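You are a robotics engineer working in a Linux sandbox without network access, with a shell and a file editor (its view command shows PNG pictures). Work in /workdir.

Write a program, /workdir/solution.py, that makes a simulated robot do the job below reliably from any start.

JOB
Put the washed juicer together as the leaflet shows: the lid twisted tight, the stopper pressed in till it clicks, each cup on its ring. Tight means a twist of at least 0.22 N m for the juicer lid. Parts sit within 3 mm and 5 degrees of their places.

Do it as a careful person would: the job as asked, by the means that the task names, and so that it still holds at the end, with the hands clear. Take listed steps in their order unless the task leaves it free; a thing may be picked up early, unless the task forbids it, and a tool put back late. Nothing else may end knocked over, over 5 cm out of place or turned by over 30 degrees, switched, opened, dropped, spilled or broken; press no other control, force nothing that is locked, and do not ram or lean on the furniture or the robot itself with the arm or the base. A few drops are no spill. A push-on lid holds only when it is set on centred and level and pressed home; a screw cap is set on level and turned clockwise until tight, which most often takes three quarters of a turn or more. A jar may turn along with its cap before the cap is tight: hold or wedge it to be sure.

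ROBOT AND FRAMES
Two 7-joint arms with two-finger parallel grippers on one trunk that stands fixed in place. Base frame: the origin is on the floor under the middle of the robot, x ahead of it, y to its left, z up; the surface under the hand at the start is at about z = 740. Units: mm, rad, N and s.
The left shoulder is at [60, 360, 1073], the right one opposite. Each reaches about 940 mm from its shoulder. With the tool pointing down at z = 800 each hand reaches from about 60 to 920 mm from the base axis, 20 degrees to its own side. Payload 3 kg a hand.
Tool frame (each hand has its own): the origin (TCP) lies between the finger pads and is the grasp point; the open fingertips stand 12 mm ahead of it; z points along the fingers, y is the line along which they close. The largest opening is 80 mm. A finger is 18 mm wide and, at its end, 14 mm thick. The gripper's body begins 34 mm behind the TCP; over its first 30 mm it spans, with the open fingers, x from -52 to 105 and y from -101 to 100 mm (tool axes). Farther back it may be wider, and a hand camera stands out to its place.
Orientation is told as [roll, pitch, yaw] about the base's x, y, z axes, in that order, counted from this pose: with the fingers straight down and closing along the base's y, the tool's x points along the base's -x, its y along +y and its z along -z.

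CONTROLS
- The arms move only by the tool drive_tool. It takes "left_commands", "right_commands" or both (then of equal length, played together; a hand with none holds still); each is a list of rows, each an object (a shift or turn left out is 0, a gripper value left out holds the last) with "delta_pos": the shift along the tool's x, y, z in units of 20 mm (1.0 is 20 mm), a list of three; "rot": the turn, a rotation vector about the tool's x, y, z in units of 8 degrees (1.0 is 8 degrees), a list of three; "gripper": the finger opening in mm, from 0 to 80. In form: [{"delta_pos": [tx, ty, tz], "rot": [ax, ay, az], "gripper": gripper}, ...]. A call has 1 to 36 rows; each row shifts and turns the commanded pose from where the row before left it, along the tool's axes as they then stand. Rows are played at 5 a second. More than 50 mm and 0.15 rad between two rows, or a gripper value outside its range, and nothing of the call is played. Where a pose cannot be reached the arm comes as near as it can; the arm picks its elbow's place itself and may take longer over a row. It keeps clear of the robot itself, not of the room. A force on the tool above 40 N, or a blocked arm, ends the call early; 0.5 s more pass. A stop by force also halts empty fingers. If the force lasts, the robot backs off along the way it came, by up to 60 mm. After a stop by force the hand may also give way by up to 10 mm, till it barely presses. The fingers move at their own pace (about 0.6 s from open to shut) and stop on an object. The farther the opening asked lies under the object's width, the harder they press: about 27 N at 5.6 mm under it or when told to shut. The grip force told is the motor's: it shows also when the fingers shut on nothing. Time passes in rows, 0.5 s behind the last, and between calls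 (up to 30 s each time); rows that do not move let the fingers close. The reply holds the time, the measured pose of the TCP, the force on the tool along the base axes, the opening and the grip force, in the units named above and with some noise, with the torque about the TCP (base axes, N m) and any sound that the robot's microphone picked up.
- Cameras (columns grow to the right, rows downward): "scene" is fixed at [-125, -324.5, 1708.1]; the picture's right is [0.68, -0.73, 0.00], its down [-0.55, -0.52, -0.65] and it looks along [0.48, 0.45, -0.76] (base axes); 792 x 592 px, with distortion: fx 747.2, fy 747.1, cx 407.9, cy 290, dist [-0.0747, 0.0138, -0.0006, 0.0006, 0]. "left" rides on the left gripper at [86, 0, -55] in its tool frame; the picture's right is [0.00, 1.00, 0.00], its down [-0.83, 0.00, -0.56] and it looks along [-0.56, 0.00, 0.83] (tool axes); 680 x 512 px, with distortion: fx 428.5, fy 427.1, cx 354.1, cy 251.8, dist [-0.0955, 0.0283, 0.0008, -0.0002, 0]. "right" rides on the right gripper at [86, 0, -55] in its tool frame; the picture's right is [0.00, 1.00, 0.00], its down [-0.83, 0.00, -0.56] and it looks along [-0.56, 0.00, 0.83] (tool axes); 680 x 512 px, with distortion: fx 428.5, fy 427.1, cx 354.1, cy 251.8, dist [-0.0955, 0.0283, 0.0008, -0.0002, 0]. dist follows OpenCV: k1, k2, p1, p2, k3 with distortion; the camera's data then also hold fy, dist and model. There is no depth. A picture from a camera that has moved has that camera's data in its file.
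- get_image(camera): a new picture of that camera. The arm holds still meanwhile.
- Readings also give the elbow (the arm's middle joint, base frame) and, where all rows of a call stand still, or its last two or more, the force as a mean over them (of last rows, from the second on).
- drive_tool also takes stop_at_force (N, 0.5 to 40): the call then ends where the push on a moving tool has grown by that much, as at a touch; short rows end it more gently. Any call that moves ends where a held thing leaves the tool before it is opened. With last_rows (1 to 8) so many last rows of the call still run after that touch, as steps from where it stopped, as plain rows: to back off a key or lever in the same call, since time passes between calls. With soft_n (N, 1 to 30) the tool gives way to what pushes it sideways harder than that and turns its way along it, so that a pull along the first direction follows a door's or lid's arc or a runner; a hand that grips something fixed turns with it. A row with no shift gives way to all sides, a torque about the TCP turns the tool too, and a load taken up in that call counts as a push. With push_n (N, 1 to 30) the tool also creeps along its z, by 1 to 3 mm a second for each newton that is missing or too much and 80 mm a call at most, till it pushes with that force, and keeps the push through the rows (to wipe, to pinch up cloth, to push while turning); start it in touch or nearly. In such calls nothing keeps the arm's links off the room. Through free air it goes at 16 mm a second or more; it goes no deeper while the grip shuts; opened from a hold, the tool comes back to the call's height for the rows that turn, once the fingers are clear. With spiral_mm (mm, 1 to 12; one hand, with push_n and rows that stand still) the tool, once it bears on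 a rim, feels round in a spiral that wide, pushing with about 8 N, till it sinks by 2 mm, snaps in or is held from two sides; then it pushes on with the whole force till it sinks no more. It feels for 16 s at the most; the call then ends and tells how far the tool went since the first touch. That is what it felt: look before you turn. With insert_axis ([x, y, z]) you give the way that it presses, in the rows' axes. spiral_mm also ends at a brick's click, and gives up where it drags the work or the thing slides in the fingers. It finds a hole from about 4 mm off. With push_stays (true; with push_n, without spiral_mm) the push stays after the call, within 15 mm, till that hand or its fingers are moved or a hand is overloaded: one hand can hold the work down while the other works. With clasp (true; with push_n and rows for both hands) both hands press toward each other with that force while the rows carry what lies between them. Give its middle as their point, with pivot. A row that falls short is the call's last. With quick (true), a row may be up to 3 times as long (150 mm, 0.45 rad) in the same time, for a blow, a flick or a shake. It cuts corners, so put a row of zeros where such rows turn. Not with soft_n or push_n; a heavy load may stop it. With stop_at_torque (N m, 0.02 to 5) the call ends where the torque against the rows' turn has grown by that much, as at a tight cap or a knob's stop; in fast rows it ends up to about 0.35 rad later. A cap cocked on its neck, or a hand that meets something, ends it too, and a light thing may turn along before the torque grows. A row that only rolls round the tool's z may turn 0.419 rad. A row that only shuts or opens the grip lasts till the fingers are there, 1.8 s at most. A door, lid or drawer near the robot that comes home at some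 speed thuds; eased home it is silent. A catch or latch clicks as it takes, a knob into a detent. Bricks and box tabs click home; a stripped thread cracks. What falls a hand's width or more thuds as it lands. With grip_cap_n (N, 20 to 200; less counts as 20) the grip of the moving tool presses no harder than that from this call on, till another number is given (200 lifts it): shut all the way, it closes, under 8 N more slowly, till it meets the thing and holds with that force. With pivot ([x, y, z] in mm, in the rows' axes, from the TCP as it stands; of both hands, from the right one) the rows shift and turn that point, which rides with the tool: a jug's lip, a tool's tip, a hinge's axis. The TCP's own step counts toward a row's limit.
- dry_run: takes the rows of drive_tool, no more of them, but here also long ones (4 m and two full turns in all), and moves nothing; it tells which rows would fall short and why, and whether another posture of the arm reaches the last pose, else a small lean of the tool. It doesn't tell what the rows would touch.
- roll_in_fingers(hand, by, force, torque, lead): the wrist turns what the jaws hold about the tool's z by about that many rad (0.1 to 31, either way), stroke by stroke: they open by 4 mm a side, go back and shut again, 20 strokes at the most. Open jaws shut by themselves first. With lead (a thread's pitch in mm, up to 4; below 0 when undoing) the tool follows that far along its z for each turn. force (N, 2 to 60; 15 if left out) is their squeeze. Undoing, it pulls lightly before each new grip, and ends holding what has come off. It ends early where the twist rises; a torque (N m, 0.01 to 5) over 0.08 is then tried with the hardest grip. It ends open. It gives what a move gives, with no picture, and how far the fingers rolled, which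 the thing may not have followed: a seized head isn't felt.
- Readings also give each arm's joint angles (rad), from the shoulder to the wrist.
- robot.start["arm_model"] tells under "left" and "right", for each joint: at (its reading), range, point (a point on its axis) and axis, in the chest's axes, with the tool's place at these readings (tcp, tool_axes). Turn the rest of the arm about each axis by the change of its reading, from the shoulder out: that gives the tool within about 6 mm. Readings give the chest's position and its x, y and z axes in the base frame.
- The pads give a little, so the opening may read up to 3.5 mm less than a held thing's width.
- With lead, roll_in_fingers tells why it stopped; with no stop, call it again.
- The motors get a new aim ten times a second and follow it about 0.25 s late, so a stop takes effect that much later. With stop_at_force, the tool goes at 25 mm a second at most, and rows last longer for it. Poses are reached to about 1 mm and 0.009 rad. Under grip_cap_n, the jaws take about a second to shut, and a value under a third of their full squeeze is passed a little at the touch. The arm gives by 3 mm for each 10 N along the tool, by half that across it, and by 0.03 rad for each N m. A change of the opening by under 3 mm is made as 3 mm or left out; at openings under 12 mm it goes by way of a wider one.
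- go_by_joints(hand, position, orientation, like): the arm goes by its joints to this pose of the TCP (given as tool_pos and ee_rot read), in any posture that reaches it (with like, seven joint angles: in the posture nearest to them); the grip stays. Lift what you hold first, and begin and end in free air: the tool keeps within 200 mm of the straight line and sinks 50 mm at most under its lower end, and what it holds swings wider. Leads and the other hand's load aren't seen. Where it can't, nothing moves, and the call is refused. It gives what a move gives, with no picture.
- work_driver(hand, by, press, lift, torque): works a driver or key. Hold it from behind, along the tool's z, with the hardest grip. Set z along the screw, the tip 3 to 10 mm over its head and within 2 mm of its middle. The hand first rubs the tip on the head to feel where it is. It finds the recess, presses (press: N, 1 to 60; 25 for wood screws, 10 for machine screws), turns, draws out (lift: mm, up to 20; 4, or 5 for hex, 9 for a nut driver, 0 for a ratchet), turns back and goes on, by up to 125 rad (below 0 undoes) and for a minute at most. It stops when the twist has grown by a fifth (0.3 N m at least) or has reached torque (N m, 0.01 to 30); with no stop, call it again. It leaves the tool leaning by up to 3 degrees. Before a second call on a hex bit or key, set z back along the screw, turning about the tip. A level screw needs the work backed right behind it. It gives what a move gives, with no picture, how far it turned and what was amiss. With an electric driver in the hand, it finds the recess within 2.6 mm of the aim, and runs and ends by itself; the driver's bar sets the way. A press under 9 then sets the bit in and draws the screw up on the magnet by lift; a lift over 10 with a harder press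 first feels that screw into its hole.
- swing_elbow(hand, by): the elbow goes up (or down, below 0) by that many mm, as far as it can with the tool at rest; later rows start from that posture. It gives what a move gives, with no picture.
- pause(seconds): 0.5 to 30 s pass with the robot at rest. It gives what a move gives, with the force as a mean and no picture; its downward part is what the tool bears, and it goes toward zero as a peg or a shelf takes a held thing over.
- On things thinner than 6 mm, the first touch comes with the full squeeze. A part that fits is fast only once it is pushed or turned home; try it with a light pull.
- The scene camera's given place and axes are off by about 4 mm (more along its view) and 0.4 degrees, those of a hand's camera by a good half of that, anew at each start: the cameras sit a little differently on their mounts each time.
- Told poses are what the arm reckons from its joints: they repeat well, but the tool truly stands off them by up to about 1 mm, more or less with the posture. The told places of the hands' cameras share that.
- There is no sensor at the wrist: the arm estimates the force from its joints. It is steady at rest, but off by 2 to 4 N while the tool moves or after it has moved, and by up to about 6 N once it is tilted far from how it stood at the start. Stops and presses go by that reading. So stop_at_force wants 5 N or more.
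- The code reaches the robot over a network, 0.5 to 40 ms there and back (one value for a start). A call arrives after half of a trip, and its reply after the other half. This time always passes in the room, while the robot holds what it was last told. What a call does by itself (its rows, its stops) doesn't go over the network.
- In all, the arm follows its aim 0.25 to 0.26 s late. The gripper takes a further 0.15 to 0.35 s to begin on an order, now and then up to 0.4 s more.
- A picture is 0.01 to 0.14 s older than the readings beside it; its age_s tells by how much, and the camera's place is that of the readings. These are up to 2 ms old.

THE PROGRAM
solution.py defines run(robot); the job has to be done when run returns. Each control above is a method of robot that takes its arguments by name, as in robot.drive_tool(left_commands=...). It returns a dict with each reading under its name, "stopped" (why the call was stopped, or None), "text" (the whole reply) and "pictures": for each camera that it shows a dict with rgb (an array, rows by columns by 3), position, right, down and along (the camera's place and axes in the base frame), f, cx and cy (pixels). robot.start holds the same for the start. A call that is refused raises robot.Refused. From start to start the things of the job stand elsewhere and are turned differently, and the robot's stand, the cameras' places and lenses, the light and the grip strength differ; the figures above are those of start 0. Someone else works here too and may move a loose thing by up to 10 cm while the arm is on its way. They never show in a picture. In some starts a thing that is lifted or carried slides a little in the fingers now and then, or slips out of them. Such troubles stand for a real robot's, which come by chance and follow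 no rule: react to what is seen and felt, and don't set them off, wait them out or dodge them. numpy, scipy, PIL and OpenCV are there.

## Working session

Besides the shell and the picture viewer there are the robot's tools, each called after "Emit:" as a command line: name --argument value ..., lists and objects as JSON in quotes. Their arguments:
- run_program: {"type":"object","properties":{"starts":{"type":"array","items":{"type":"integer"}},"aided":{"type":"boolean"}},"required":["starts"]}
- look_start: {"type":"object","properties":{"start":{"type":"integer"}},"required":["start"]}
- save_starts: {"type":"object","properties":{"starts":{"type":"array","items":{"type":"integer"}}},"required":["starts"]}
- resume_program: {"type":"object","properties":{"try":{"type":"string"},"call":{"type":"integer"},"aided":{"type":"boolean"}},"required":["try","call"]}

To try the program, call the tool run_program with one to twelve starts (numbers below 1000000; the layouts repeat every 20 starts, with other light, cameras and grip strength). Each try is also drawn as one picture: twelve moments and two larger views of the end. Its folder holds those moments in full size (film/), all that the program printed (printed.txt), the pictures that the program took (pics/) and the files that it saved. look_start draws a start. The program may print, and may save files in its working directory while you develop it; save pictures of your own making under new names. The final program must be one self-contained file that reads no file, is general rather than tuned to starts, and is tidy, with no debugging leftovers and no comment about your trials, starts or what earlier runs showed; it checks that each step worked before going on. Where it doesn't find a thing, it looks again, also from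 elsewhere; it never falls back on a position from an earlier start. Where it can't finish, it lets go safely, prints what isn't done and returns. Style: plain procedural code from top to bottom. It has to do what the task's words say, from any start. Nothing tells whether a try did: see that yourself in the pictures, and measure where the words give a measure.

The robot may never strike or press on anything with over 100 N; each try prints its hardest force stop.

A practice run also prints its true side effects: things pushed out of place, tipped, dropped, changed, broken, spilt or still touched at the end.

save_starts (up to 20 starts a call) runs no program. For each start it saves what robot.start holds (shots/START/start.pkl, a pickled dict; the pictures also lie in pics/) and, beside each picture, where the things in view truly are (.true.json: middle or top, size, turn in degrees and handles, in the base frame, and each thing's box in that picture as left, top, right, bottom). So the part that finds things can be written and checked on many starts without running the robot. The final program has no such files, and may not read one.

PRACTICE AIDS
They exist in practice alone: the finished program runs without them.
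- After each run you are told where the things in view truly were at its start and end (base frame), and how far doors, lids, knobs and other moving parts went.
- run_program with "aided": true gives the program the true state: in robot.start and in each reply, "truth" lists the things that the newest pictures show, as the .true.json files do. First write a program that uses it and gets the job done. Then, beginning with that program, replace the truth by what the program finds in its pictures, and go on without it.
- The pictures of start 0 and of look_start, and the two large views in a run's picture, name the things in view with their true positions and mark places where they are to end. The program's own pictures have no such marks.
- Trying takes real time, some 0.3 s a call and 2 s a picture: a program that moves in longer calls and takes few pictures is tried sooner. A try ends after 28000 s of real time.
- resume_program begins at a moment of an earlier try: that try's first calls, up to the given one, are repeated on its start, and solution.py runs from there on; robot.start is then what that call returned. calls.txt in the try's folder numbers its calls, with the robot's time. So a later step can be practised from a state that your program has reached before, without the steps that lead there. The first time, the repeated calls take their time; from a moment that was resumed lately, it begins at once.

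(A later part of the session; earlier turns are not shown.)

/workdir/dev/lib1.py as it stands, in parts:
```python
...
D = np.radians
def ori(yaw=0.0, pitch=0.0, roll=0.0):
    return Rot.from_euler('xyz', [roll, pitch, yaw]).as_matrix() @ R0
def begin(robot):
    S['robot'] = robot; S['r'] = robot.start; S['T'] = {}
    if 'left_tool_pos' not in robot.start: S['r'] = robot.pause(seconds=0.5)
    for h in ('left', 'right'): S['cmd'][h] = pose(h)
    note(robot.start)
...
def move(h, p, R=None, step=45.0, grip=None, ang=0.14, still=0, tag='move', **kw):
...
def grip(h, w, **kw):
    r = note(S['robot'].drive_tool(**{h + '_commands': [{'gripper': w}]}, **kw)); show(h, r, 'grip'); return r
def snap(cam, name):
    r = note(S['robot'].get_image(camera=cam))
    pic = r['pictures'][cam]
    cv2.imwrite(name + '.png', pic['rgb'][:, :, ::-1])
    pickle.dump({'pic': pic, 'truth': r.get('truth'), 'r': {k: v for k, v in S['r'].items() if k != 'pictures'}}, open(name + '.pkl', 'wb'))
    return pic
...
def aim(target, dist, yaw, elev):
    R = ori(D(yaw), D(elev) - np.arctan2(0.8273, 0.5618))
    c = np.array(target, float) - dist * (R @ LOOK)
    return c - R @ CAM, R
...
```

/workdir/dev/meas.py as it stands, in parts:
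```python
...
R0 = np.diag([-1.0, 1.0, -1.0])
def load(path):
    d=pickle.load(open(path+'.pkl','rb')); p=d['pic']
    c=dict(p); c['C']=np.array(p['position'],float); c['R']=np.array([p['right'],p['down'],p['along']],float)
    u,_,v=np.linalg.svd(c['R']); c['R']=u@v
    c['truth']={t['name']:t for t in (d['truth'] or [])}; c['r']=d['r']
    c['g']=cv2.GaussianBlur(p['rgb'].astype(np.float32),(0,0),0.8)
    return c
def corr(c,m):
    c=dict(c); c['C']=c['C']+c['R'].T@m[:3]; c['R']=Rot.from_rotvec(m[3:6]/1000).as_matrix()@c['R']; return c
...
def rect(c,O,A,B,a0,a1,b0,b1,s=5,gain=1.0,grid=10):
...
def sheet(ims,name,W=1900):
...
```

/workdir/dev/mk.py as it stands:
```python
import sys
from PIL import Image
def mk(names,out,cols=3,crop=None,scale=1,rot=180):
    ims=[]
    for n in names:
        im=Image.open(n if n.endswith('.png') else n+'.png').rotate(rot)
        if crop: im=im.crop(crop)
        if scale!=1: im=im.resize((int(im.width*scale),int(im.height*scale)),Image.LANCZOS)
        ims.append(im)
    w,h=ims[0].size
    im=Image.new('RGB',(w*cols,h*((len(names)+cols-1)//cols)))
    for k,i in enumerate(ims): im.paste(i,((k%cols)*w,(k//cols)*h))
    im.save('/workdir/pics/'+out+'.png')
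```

```bash
cd /workdir/dev; python3 -c "
from mk import mk
mk(['../runs/014_start0/'+n for n in ['hop_a','hop_b','hop_d','hop_f','pu_a','pu_d','pu_f','right_cup_a','right_cup_d']],'m',cols=3)
mk(['../runs/014_start0/'+n for n in ['right_cup_e','right_cup_f','right_cup_g']]+['../runs/013_start0/'+n for n in ['left_cup_a','left_cup_b','left_cup_d','left_cup_e','left_cup_f','left_cup_g']],'m2',cols=3)"
```

```text
(no output)
```

View /workdir/pics/m.png

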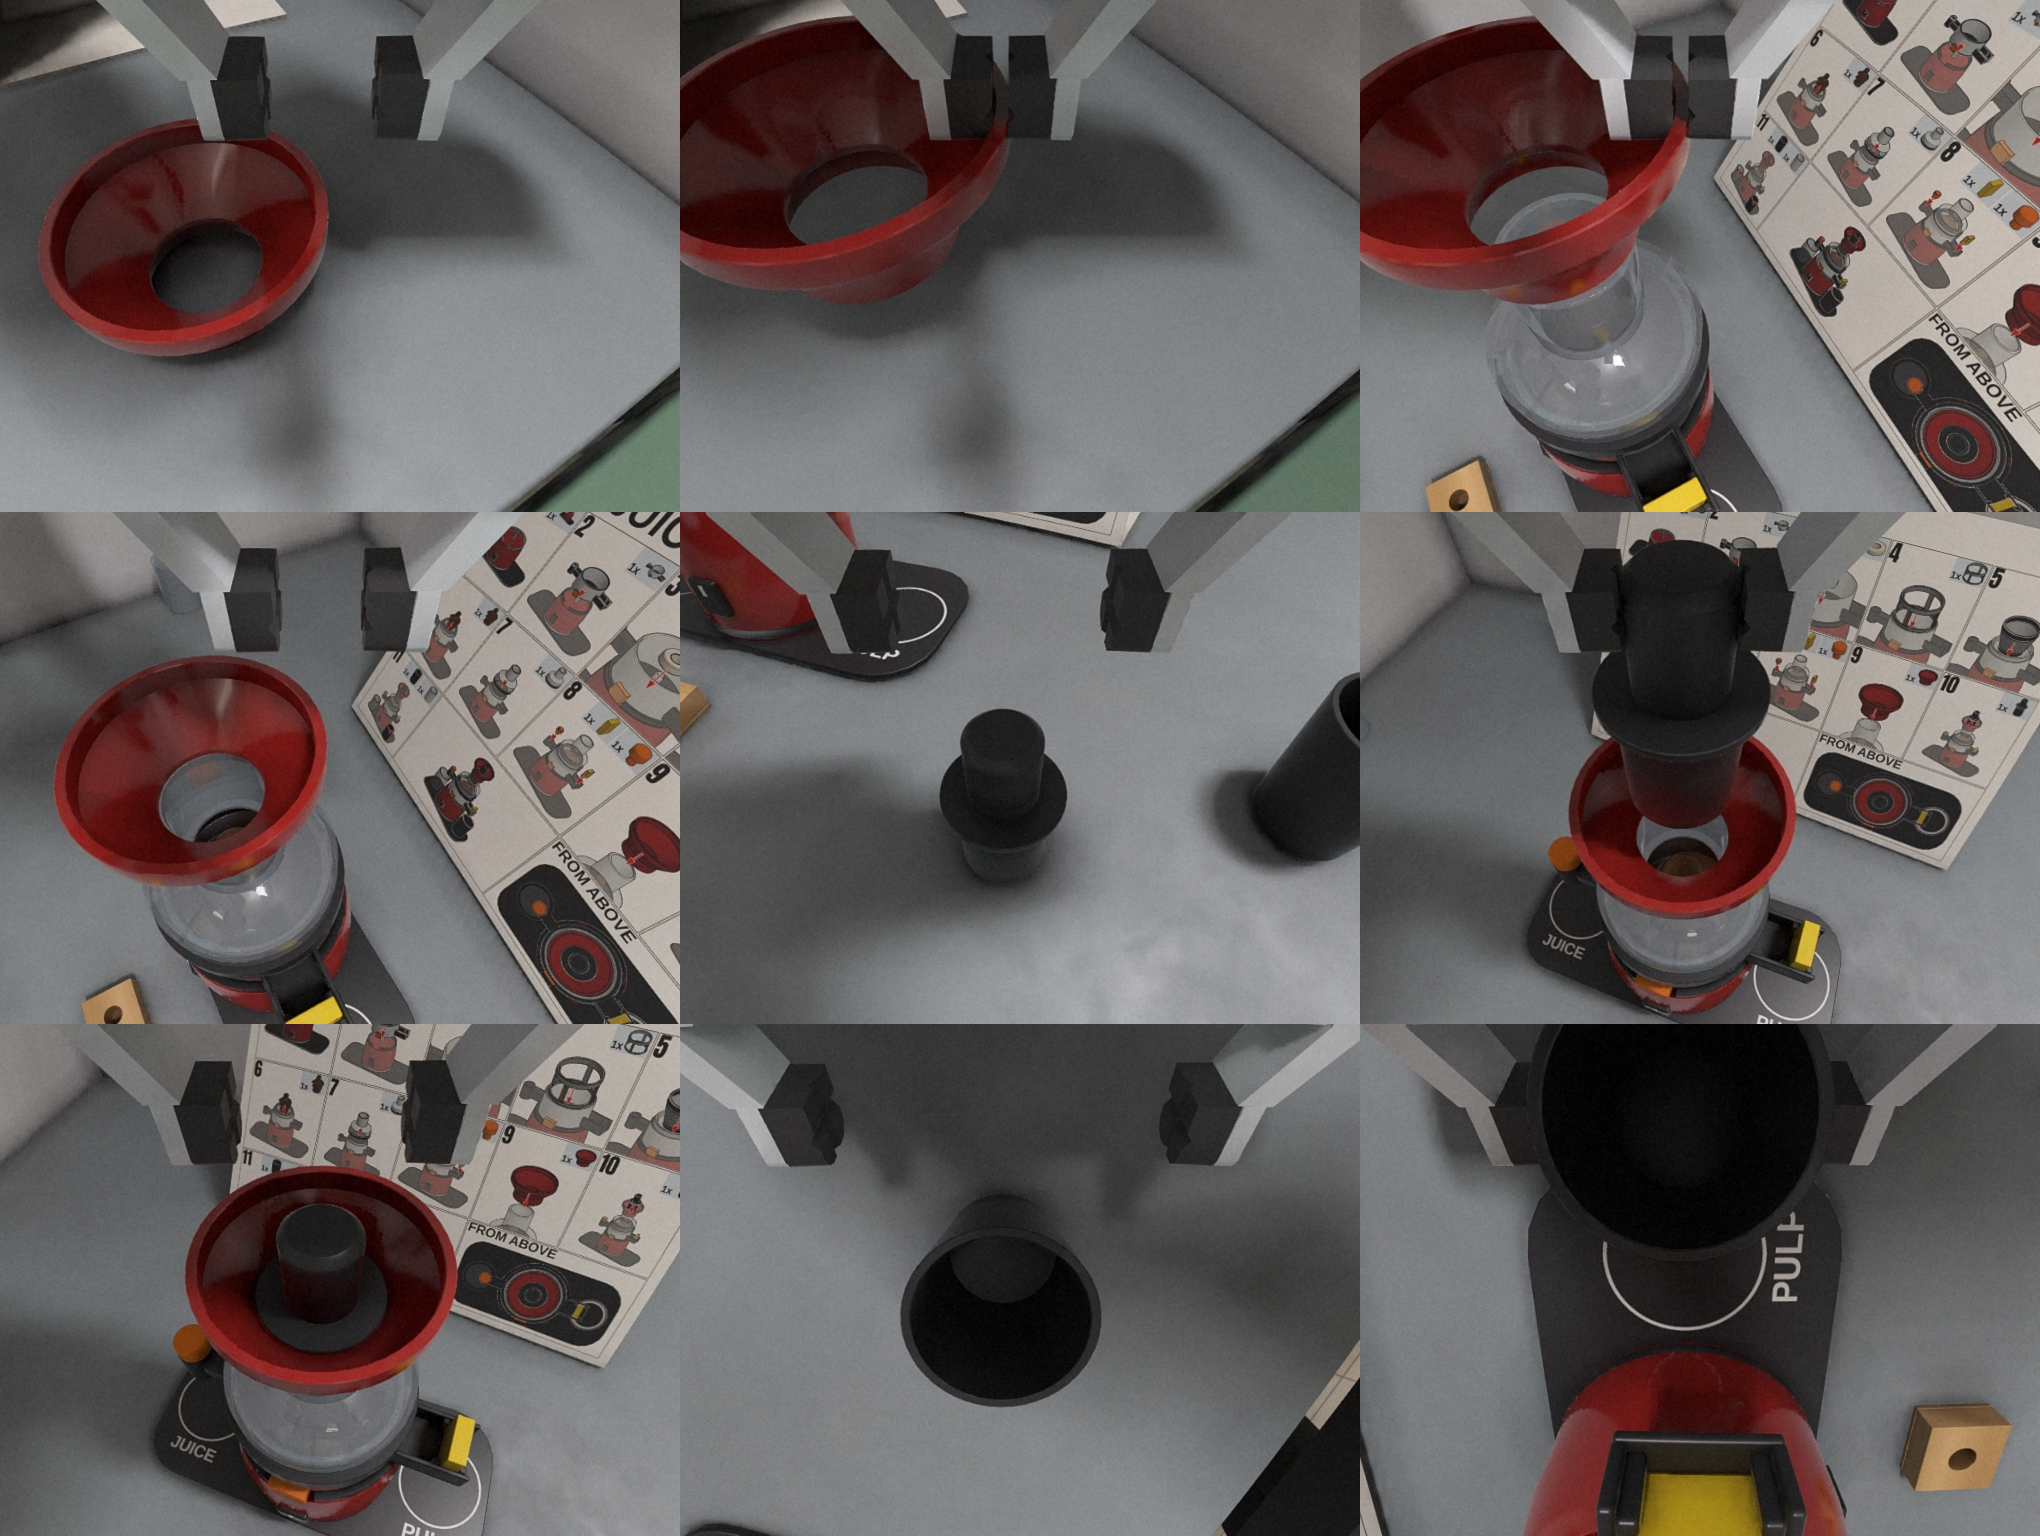

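View /workdir/pics/m2.png

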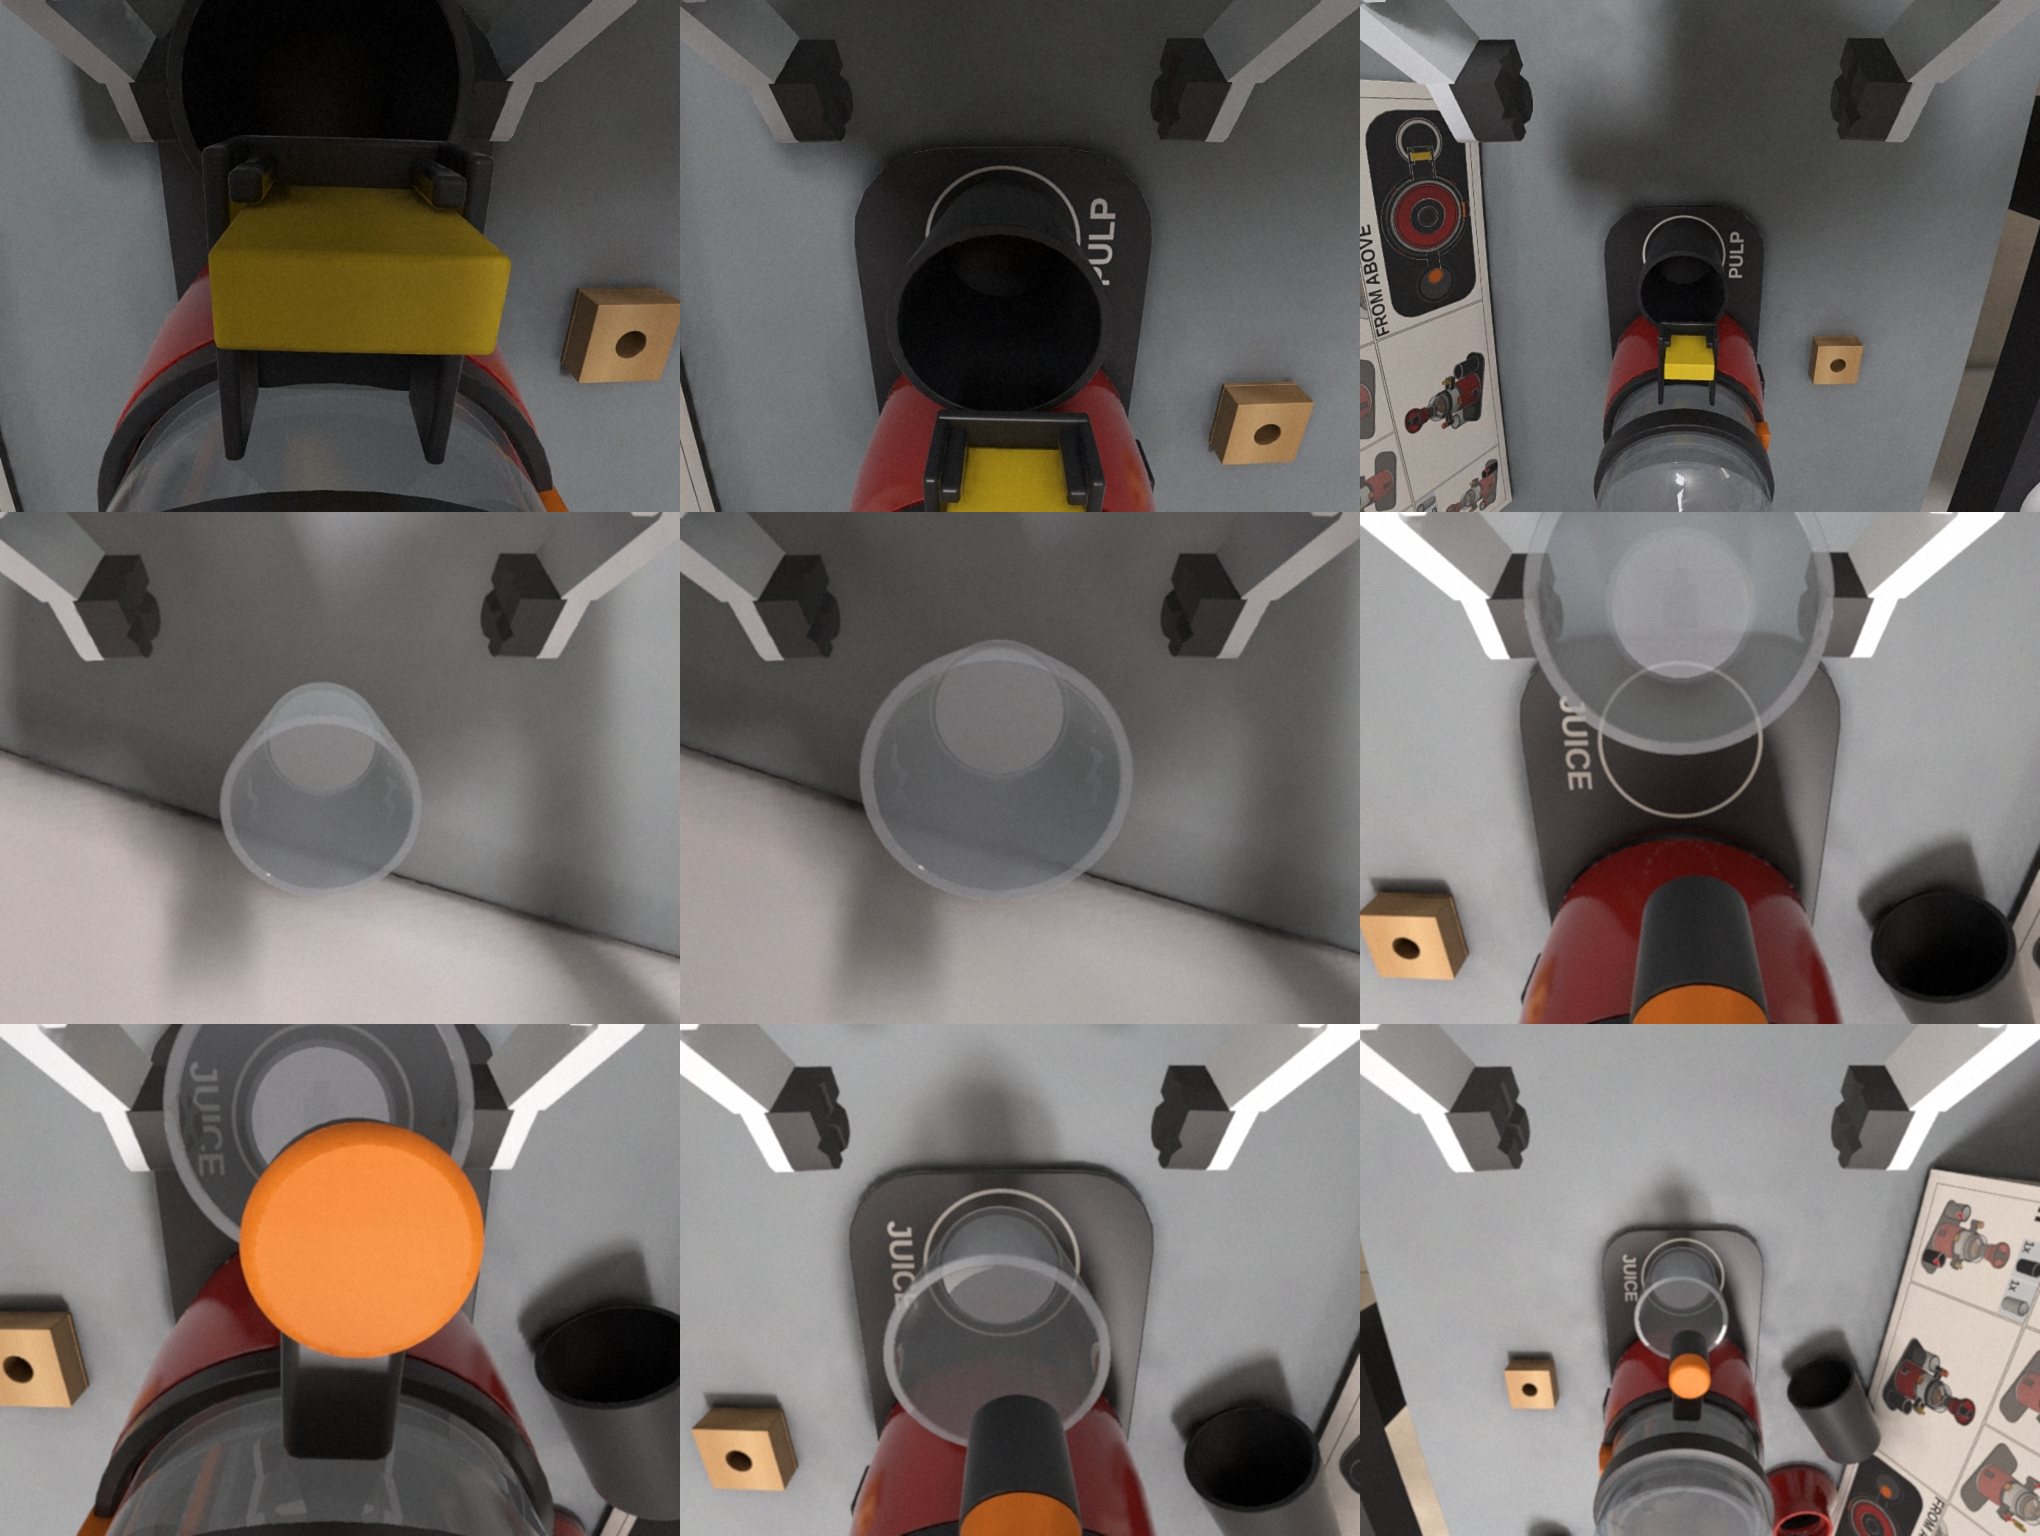

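```bash
cd /workdir; cat > dev/e11.py <<'EOF'
def run(robot):
    begin(robot)
    P = np.array([480.0, -40, 1000])
    k = 0
    for yaw in (0, 90, 180):
        move('right', P, ori(D(yaw)))
        for pitch_elev, dz in ((12, 60),):
            p, R = aim(P + Z * dz, 330, -90, pitch_elev)
            if k == 0: move('left', [480, 360, 1080], ori(D(-90), 0))
            move('left', p, R); snap('left', 'hand%d' % k); k += 1
    p, R = aim(P + Z * 180, 420, -90, 12)
    move('left', p, R); snap('left', 'hand%d' % k); k += 1
    move('right', P, ori(D(0))); snap('left', 'hand%d' % k); k += 1
    grip('right', 0); move('right', P, ori(D(45))); snap('left', 'hand%d' % k); k += 1
EOF
cat dev/lib1.py dev/e11.py > solution.py
```

```text
(no output)
```

Emit:
run_program --starts '[0]' --aided true

```text
start 0: the program ran to its end; ended at 24 s after 17 calls; force stops 0; side effects: none; picture: runs/015_start0/film.png
truly, at the start (base frame, mm): juicer motor middle [520.0, 150.0, 803.0], turned -90.0 degrees; juicer bowl middle [694.0, 478.0, 765.0], turned -77.0 degrees; shaft seal middle [557.0, 485.0, 746.0], turned 69.0 degrees; sweeper cage middle [352.0, 377.0, 767.0], turned 120.0 degrees; juice strainer middle [473.0, 375.0, 772.0], turned 1.0 degrees; juicer auger middle [301.0, 121.0, 777.0], turned 107.0 degrees; feed hopper middle [742.0, -275.0, 762.0], turned 156.0 degrees; food pusher middle [378.0, -80.0, 784.0], turned -86.0 degrees; pulp gate middle [559.0, 338.0, 756.0], turned -96.0 degrees; juice cup middle [608.0, 638.0, 778.0], turned -71.0 degrees; pulp cup middle [446.0, -225.0, 778.0], turned 95.0 degrees; juicer lid middle [516.0, -89.0, 787.0], turned 98.0 degrees; spout stopper middle [348.0, -168.0, 752.0], turned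 -92.0 degrees; juicer leaflet middle [787.0, 120.0, 873.0], turned -95.0 degrees; stopper block middle [385.0, 150.0, 749.0], turned -90.0 degrees
truly, at the end (base frame, mm): juicer motor middle [520.0, 150.0, 803.0], turned -90.0 degrees; juicer bowl middle [694.0, 478.0, 765.0], turned -77.0 degrees; shaft seal middle [557.0, 485.0, 746.0], turned 69.0 degrees; sweeper cage middle [352.0, 377.0, 767.0], turned 120.0 degrees; juice strainer middle [473.0, 375.0, 772.0], turned 1.0 degrees; juicer auger middle [301.0, 121.0, 777.0], turned 107.0 degrees; feed hopper middle [742.0, -275.0, 762.0], turned 156.0 degrees; food pusher middle [378.0, -80.0, 784.0], turned -86.0 degrees; pulp gate middle [559.0, 338.0, 756.0], turned -96.0 degrees; juice cup middle [608.0, 638.0, 778.0], turned -71.0 degrees; pulp cup middle [446.0, -225.0, 778.0], turned 95.0 degrees; juicer lid middle [516.0, -89.0, 787.0], turned 98.0 degrees; spout stopper middle [348.0, -168.0, 752.0], turned -92.0 degrees; stopper block middle [385.0, 150.0, 749.0], turned -90.0 degrees; juicer leaflet middle [787.0, 120.0, 873.0], turned -95.0 degrees
move r [ 479.9  -40.3 1000.1] err [-0.1 -0.3  0.1] [-2 -3  2] F [-0.5, 0.7, -2.2] T [-0.08, -0.09, -0.06] w 80.0 0.1 t 1.8 
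move l [ 480.4  359.5 1080.3] err [ 0.4 -0.5  0.3] [-1 -2 -3] F [0.1, 0.4, 1.8] T [-0.14, 0.07, -0.17] w 80.0 0.0 t 4.7 
move l [ 480.4  182.9 1148.4] err [ 0.4  0.2 -0.1] [ 6  1 -4] F [-1.8, 1.2, 0.0] T [-0.17, -0.21, -0.01] w 80.0 0.1 t 6.5 
move r [479.9 -40.8 999.8] err [-0.1 -0.8 -0.2] [-4  2  3] F [-0.8, -0.2, -0.4] T [-0.07, -0.16, -0.05] w 80.0 0.0 t 9.5 
move l [ 480.4  183.  1148.6] err [0.4 0.3 0.1] [ 4  0 -2] F [-2.0, 1.2, 0.4] T [-0.17, -0.13, 0.01] w 80.0 0.1 t 10.2 
move r [479.9 -40.6 999.8] err [-0.1 -0.6 -0.2] [-3  4  2] F [0.3, 0.7, -0.5] T [-0.01, 0.1, 0.05] w 80.0 0.1 t 13.2 
move l [ 480.4  183.  1148.6] err [0.4 0.3 0.1] [ 4  0 -2] F [-2.0, 1.2, 0.4] T [-0.18, -0.14, 0.0] w 80.0 0.2 t 13.9 
move l [ 480.5  270.4 1287.6] err [ 0.5 -0.3  0.4] [ 4 -1 -1] F [0.5, 0.9, 0.8] T [-0.1, -0.01, -0.19] w 80.0 0.0 t 15.3 
move r [ 479.8  -40.6 1000.1] err [-0.2 -0.6  0.1] [-2 -3 -4] F [1.5, 0.4, -1.9] T [-0.22, 0.23, -0.05] w 80.0 0.1 t 20.5 
grip r [ 479.8  -40.6 1000.2]  F [1.5, 0.4, -1.8] T [-0.22, 0.22, -0.04] w 0.0 20.5 t 22.3 
move r [ 479.9  -40.7 1000.2] err [-0.1 -0.7  0.2] [ 1 -1 -1] F [0.6, 1.7, -2.3] T [-0.2, 0.03, 0.0] w 0.0 21.4 t 24.0
```

```bash
cd /workdir/dev; python3 -c "
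from mk import mk
mk(['../runs/015_start0/hand%d'%n for n in range(6)],'m',cols=3)"
```

```text
(no output)
```

View /workdir/pics/m.png

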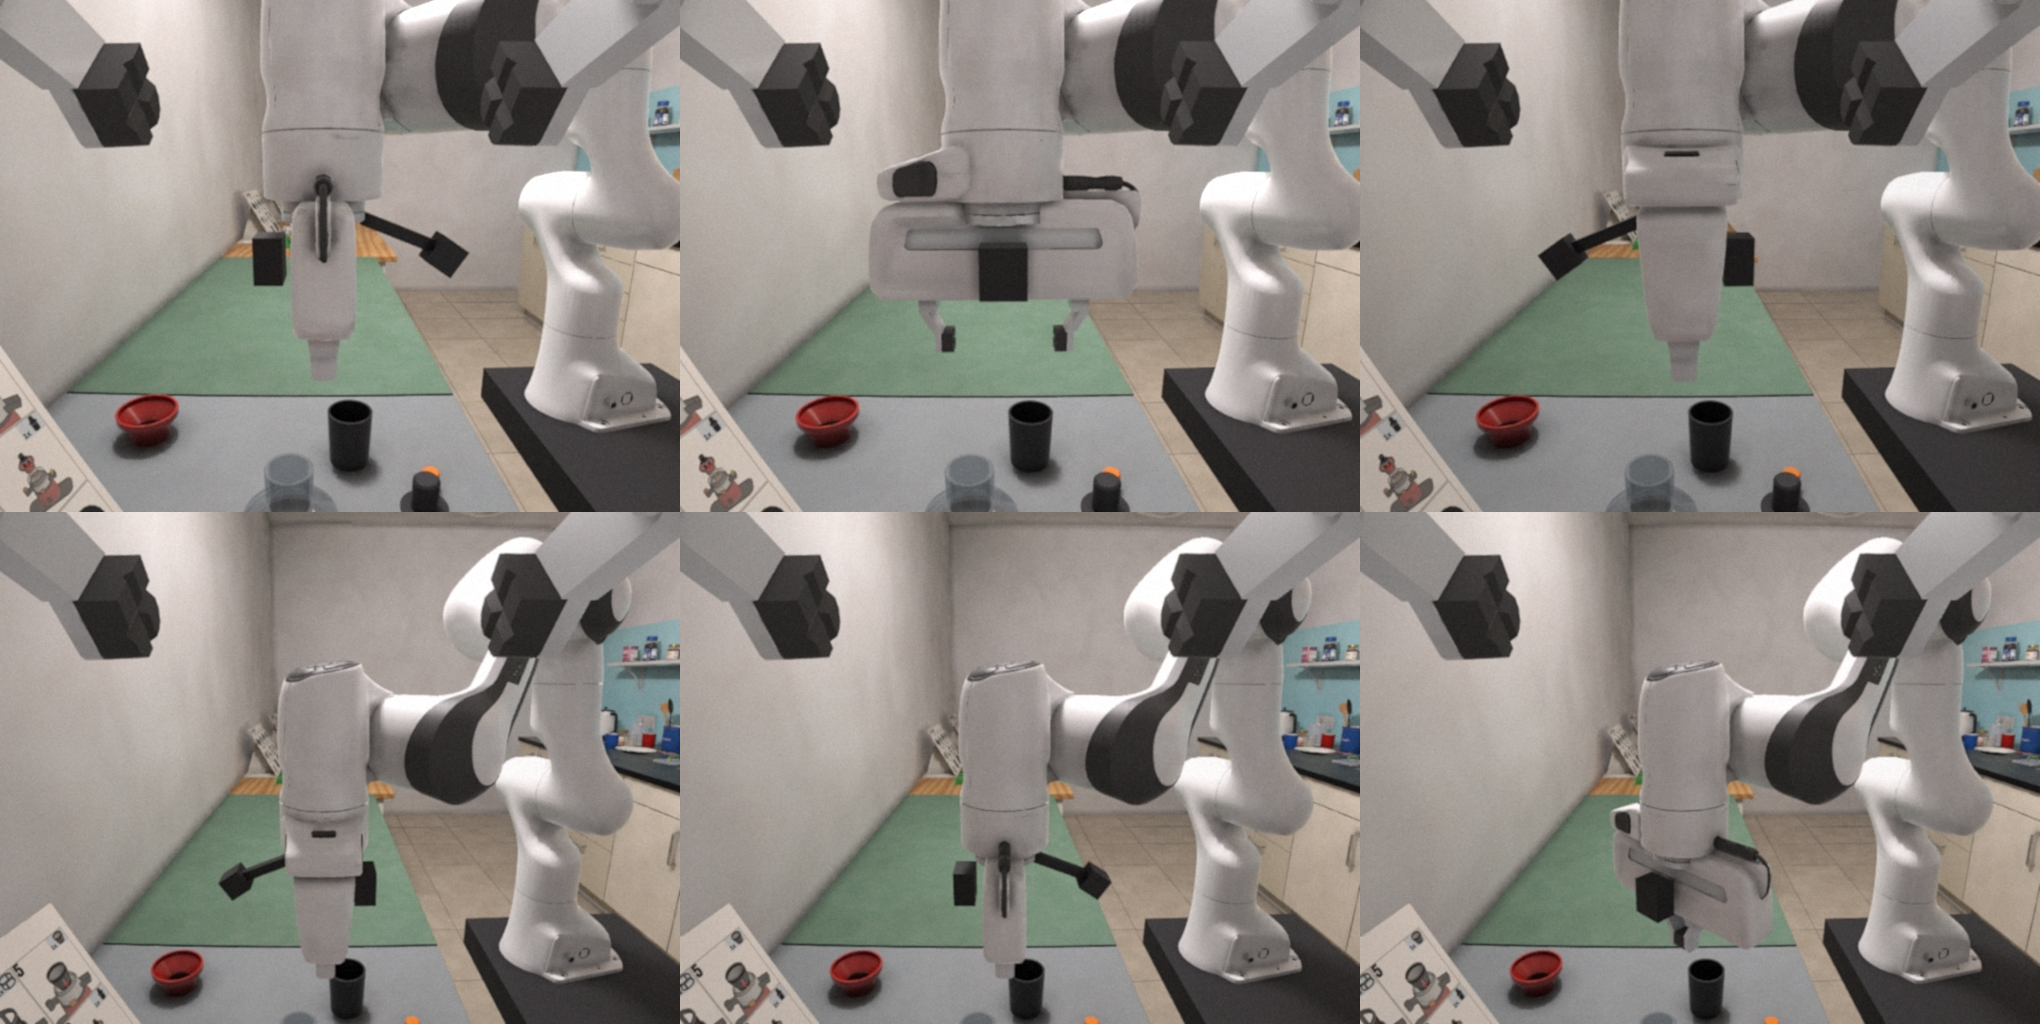

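```bash
cd /workdir/dev; python3 -c "
from meas import *
m=pickle.load(open('mount0.pkl','rb')); print(m)
ims=[]
for n,planes in ((0,[('y',95),('y',0)]),(2,[('y',-95)]),(1,[('x',-52),('x',-18)])):
    c=load('../runs/015_start0/hand%d'%n); r=c['r']
    mm=m['left'] if 'left' in m else np.array([m['l%d'%i] for i in range(6)])
    c=corr(c,np.array(mm))
    R=Rot.from_euler('xyz',r['right_ee_rot']).as_matrix()@R0; P=np.array(r['right_tool_pos'])
    for ax,v in planes:
        if ax=='y': ims.append(rect(c,P+v*R[:,1],R[:,0],-R[:,2],-70,120 if v==0 else 70,-20,150,s=3.6,gain=1.2))
        else: ims.append(rect(c,P+v*R[:,0],R[:,1],-R[:,2],-120,120,-20,150,s=3.6,gain=1.2))
sheet(ims,'m')
"
```

```text
{'l0': np.float64(-1.6974054215525565), 'r0': np.float64(-1.8037937345448478), 'l1': np.float64(1.7513507996758066), 'r1': np.float64(0.8742156818262059), 'l2': np.float64(0.3247196859063504), 'r2': np.float64(-0.22417538758537195), 'l3': np.float64(0.10556409913366888), 'r3': np.float64(0.030863371419877404), 'l4': np.float64(-2.0570258465290636), 'r4': np.float64(-4.02627725595186), 'l5': np.float64(0.7395932104994504), 'r5': np.float64(0.05257872603744066)}
```

View /workdir/pics/m.png

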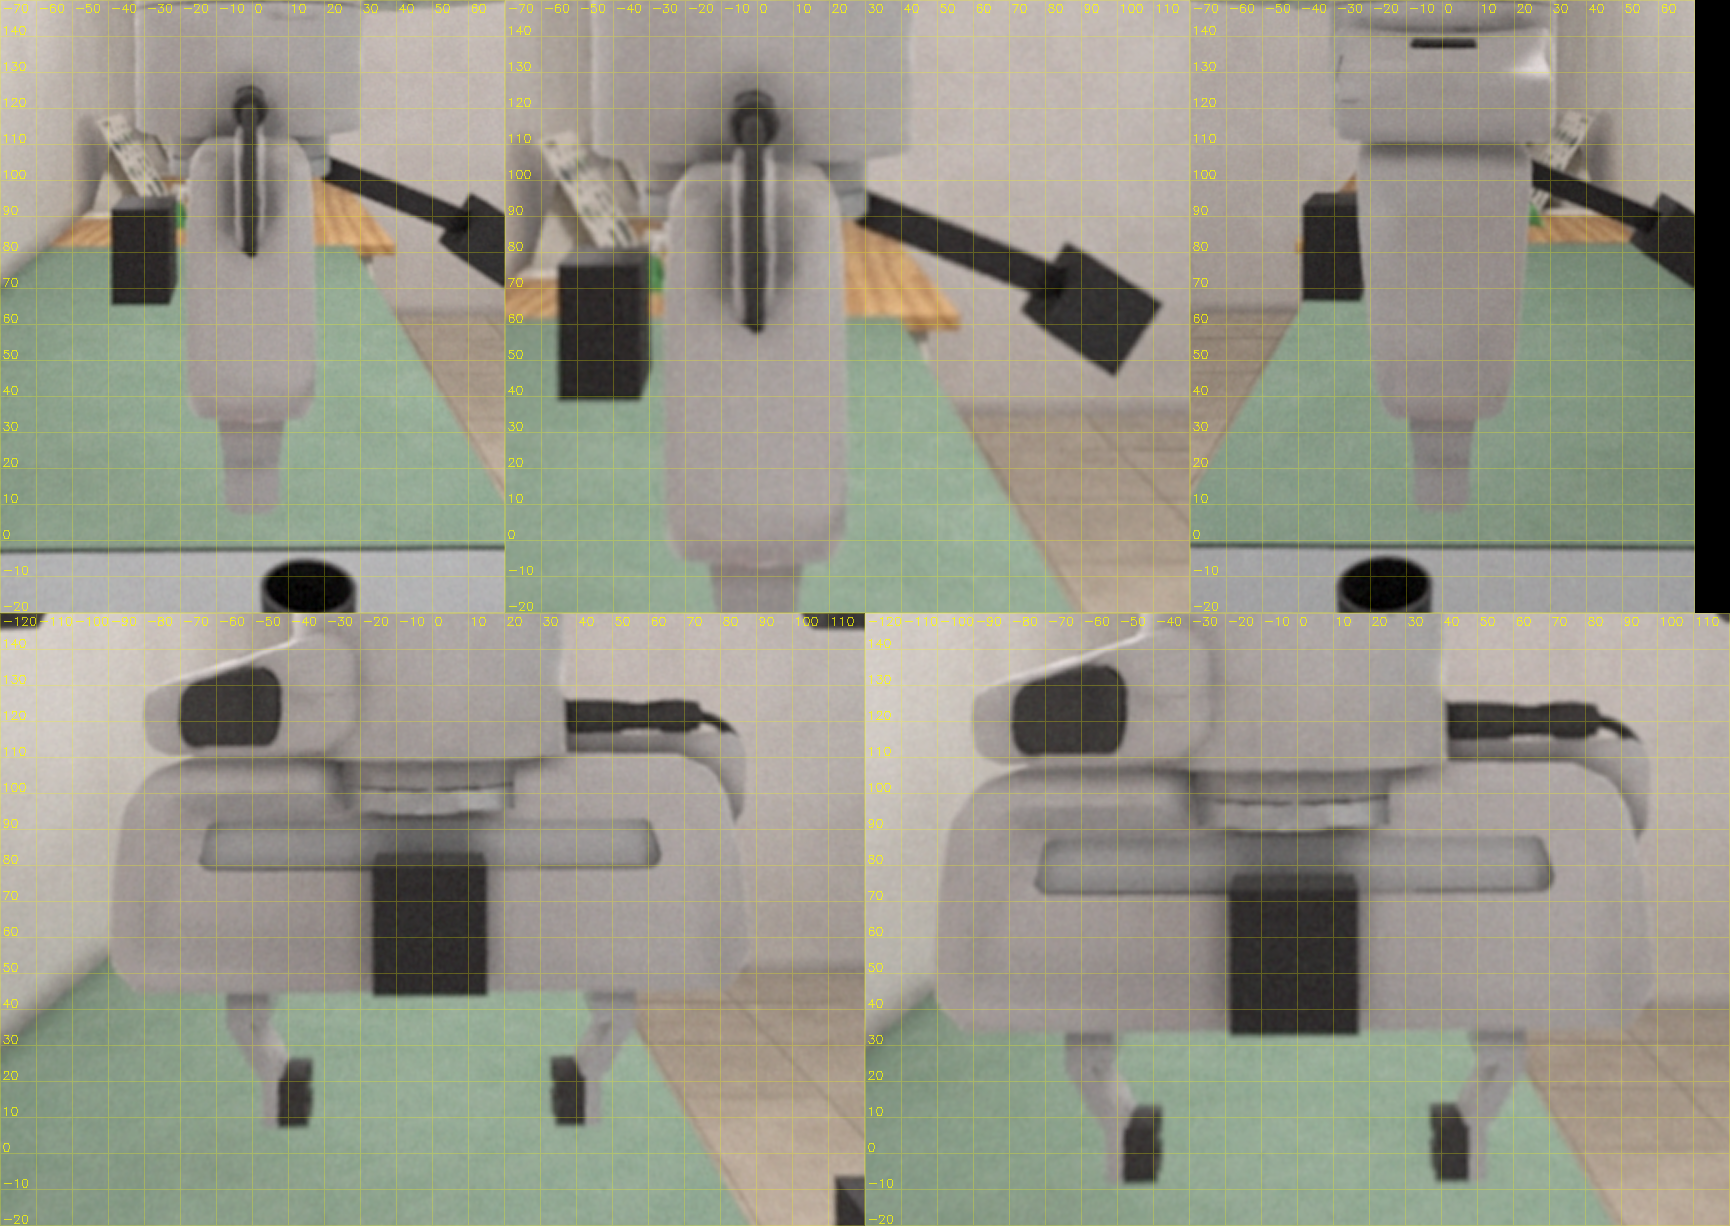

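```bash
cd /workdir; mkdir -p data; for d in runs/009_start2* runs/010_start* runs/011_start*; do n=${d##*start}; ln -sfn ../$d data/$n; done; ls data; cd dev; python3 -c "
from mk import mk
mk(['../data/%d/sl2'%n for n in range(20,40)],'m',cols=5,scale=0.6)
mk(['../data/%d/sr4'%n for n in range(20,40)],'m2',cols=5,scale=0.6)"
```

```text
20
21
22
23
24
25
26
27
28
29
30
31
32
33
34
35
36
37
38
39
```

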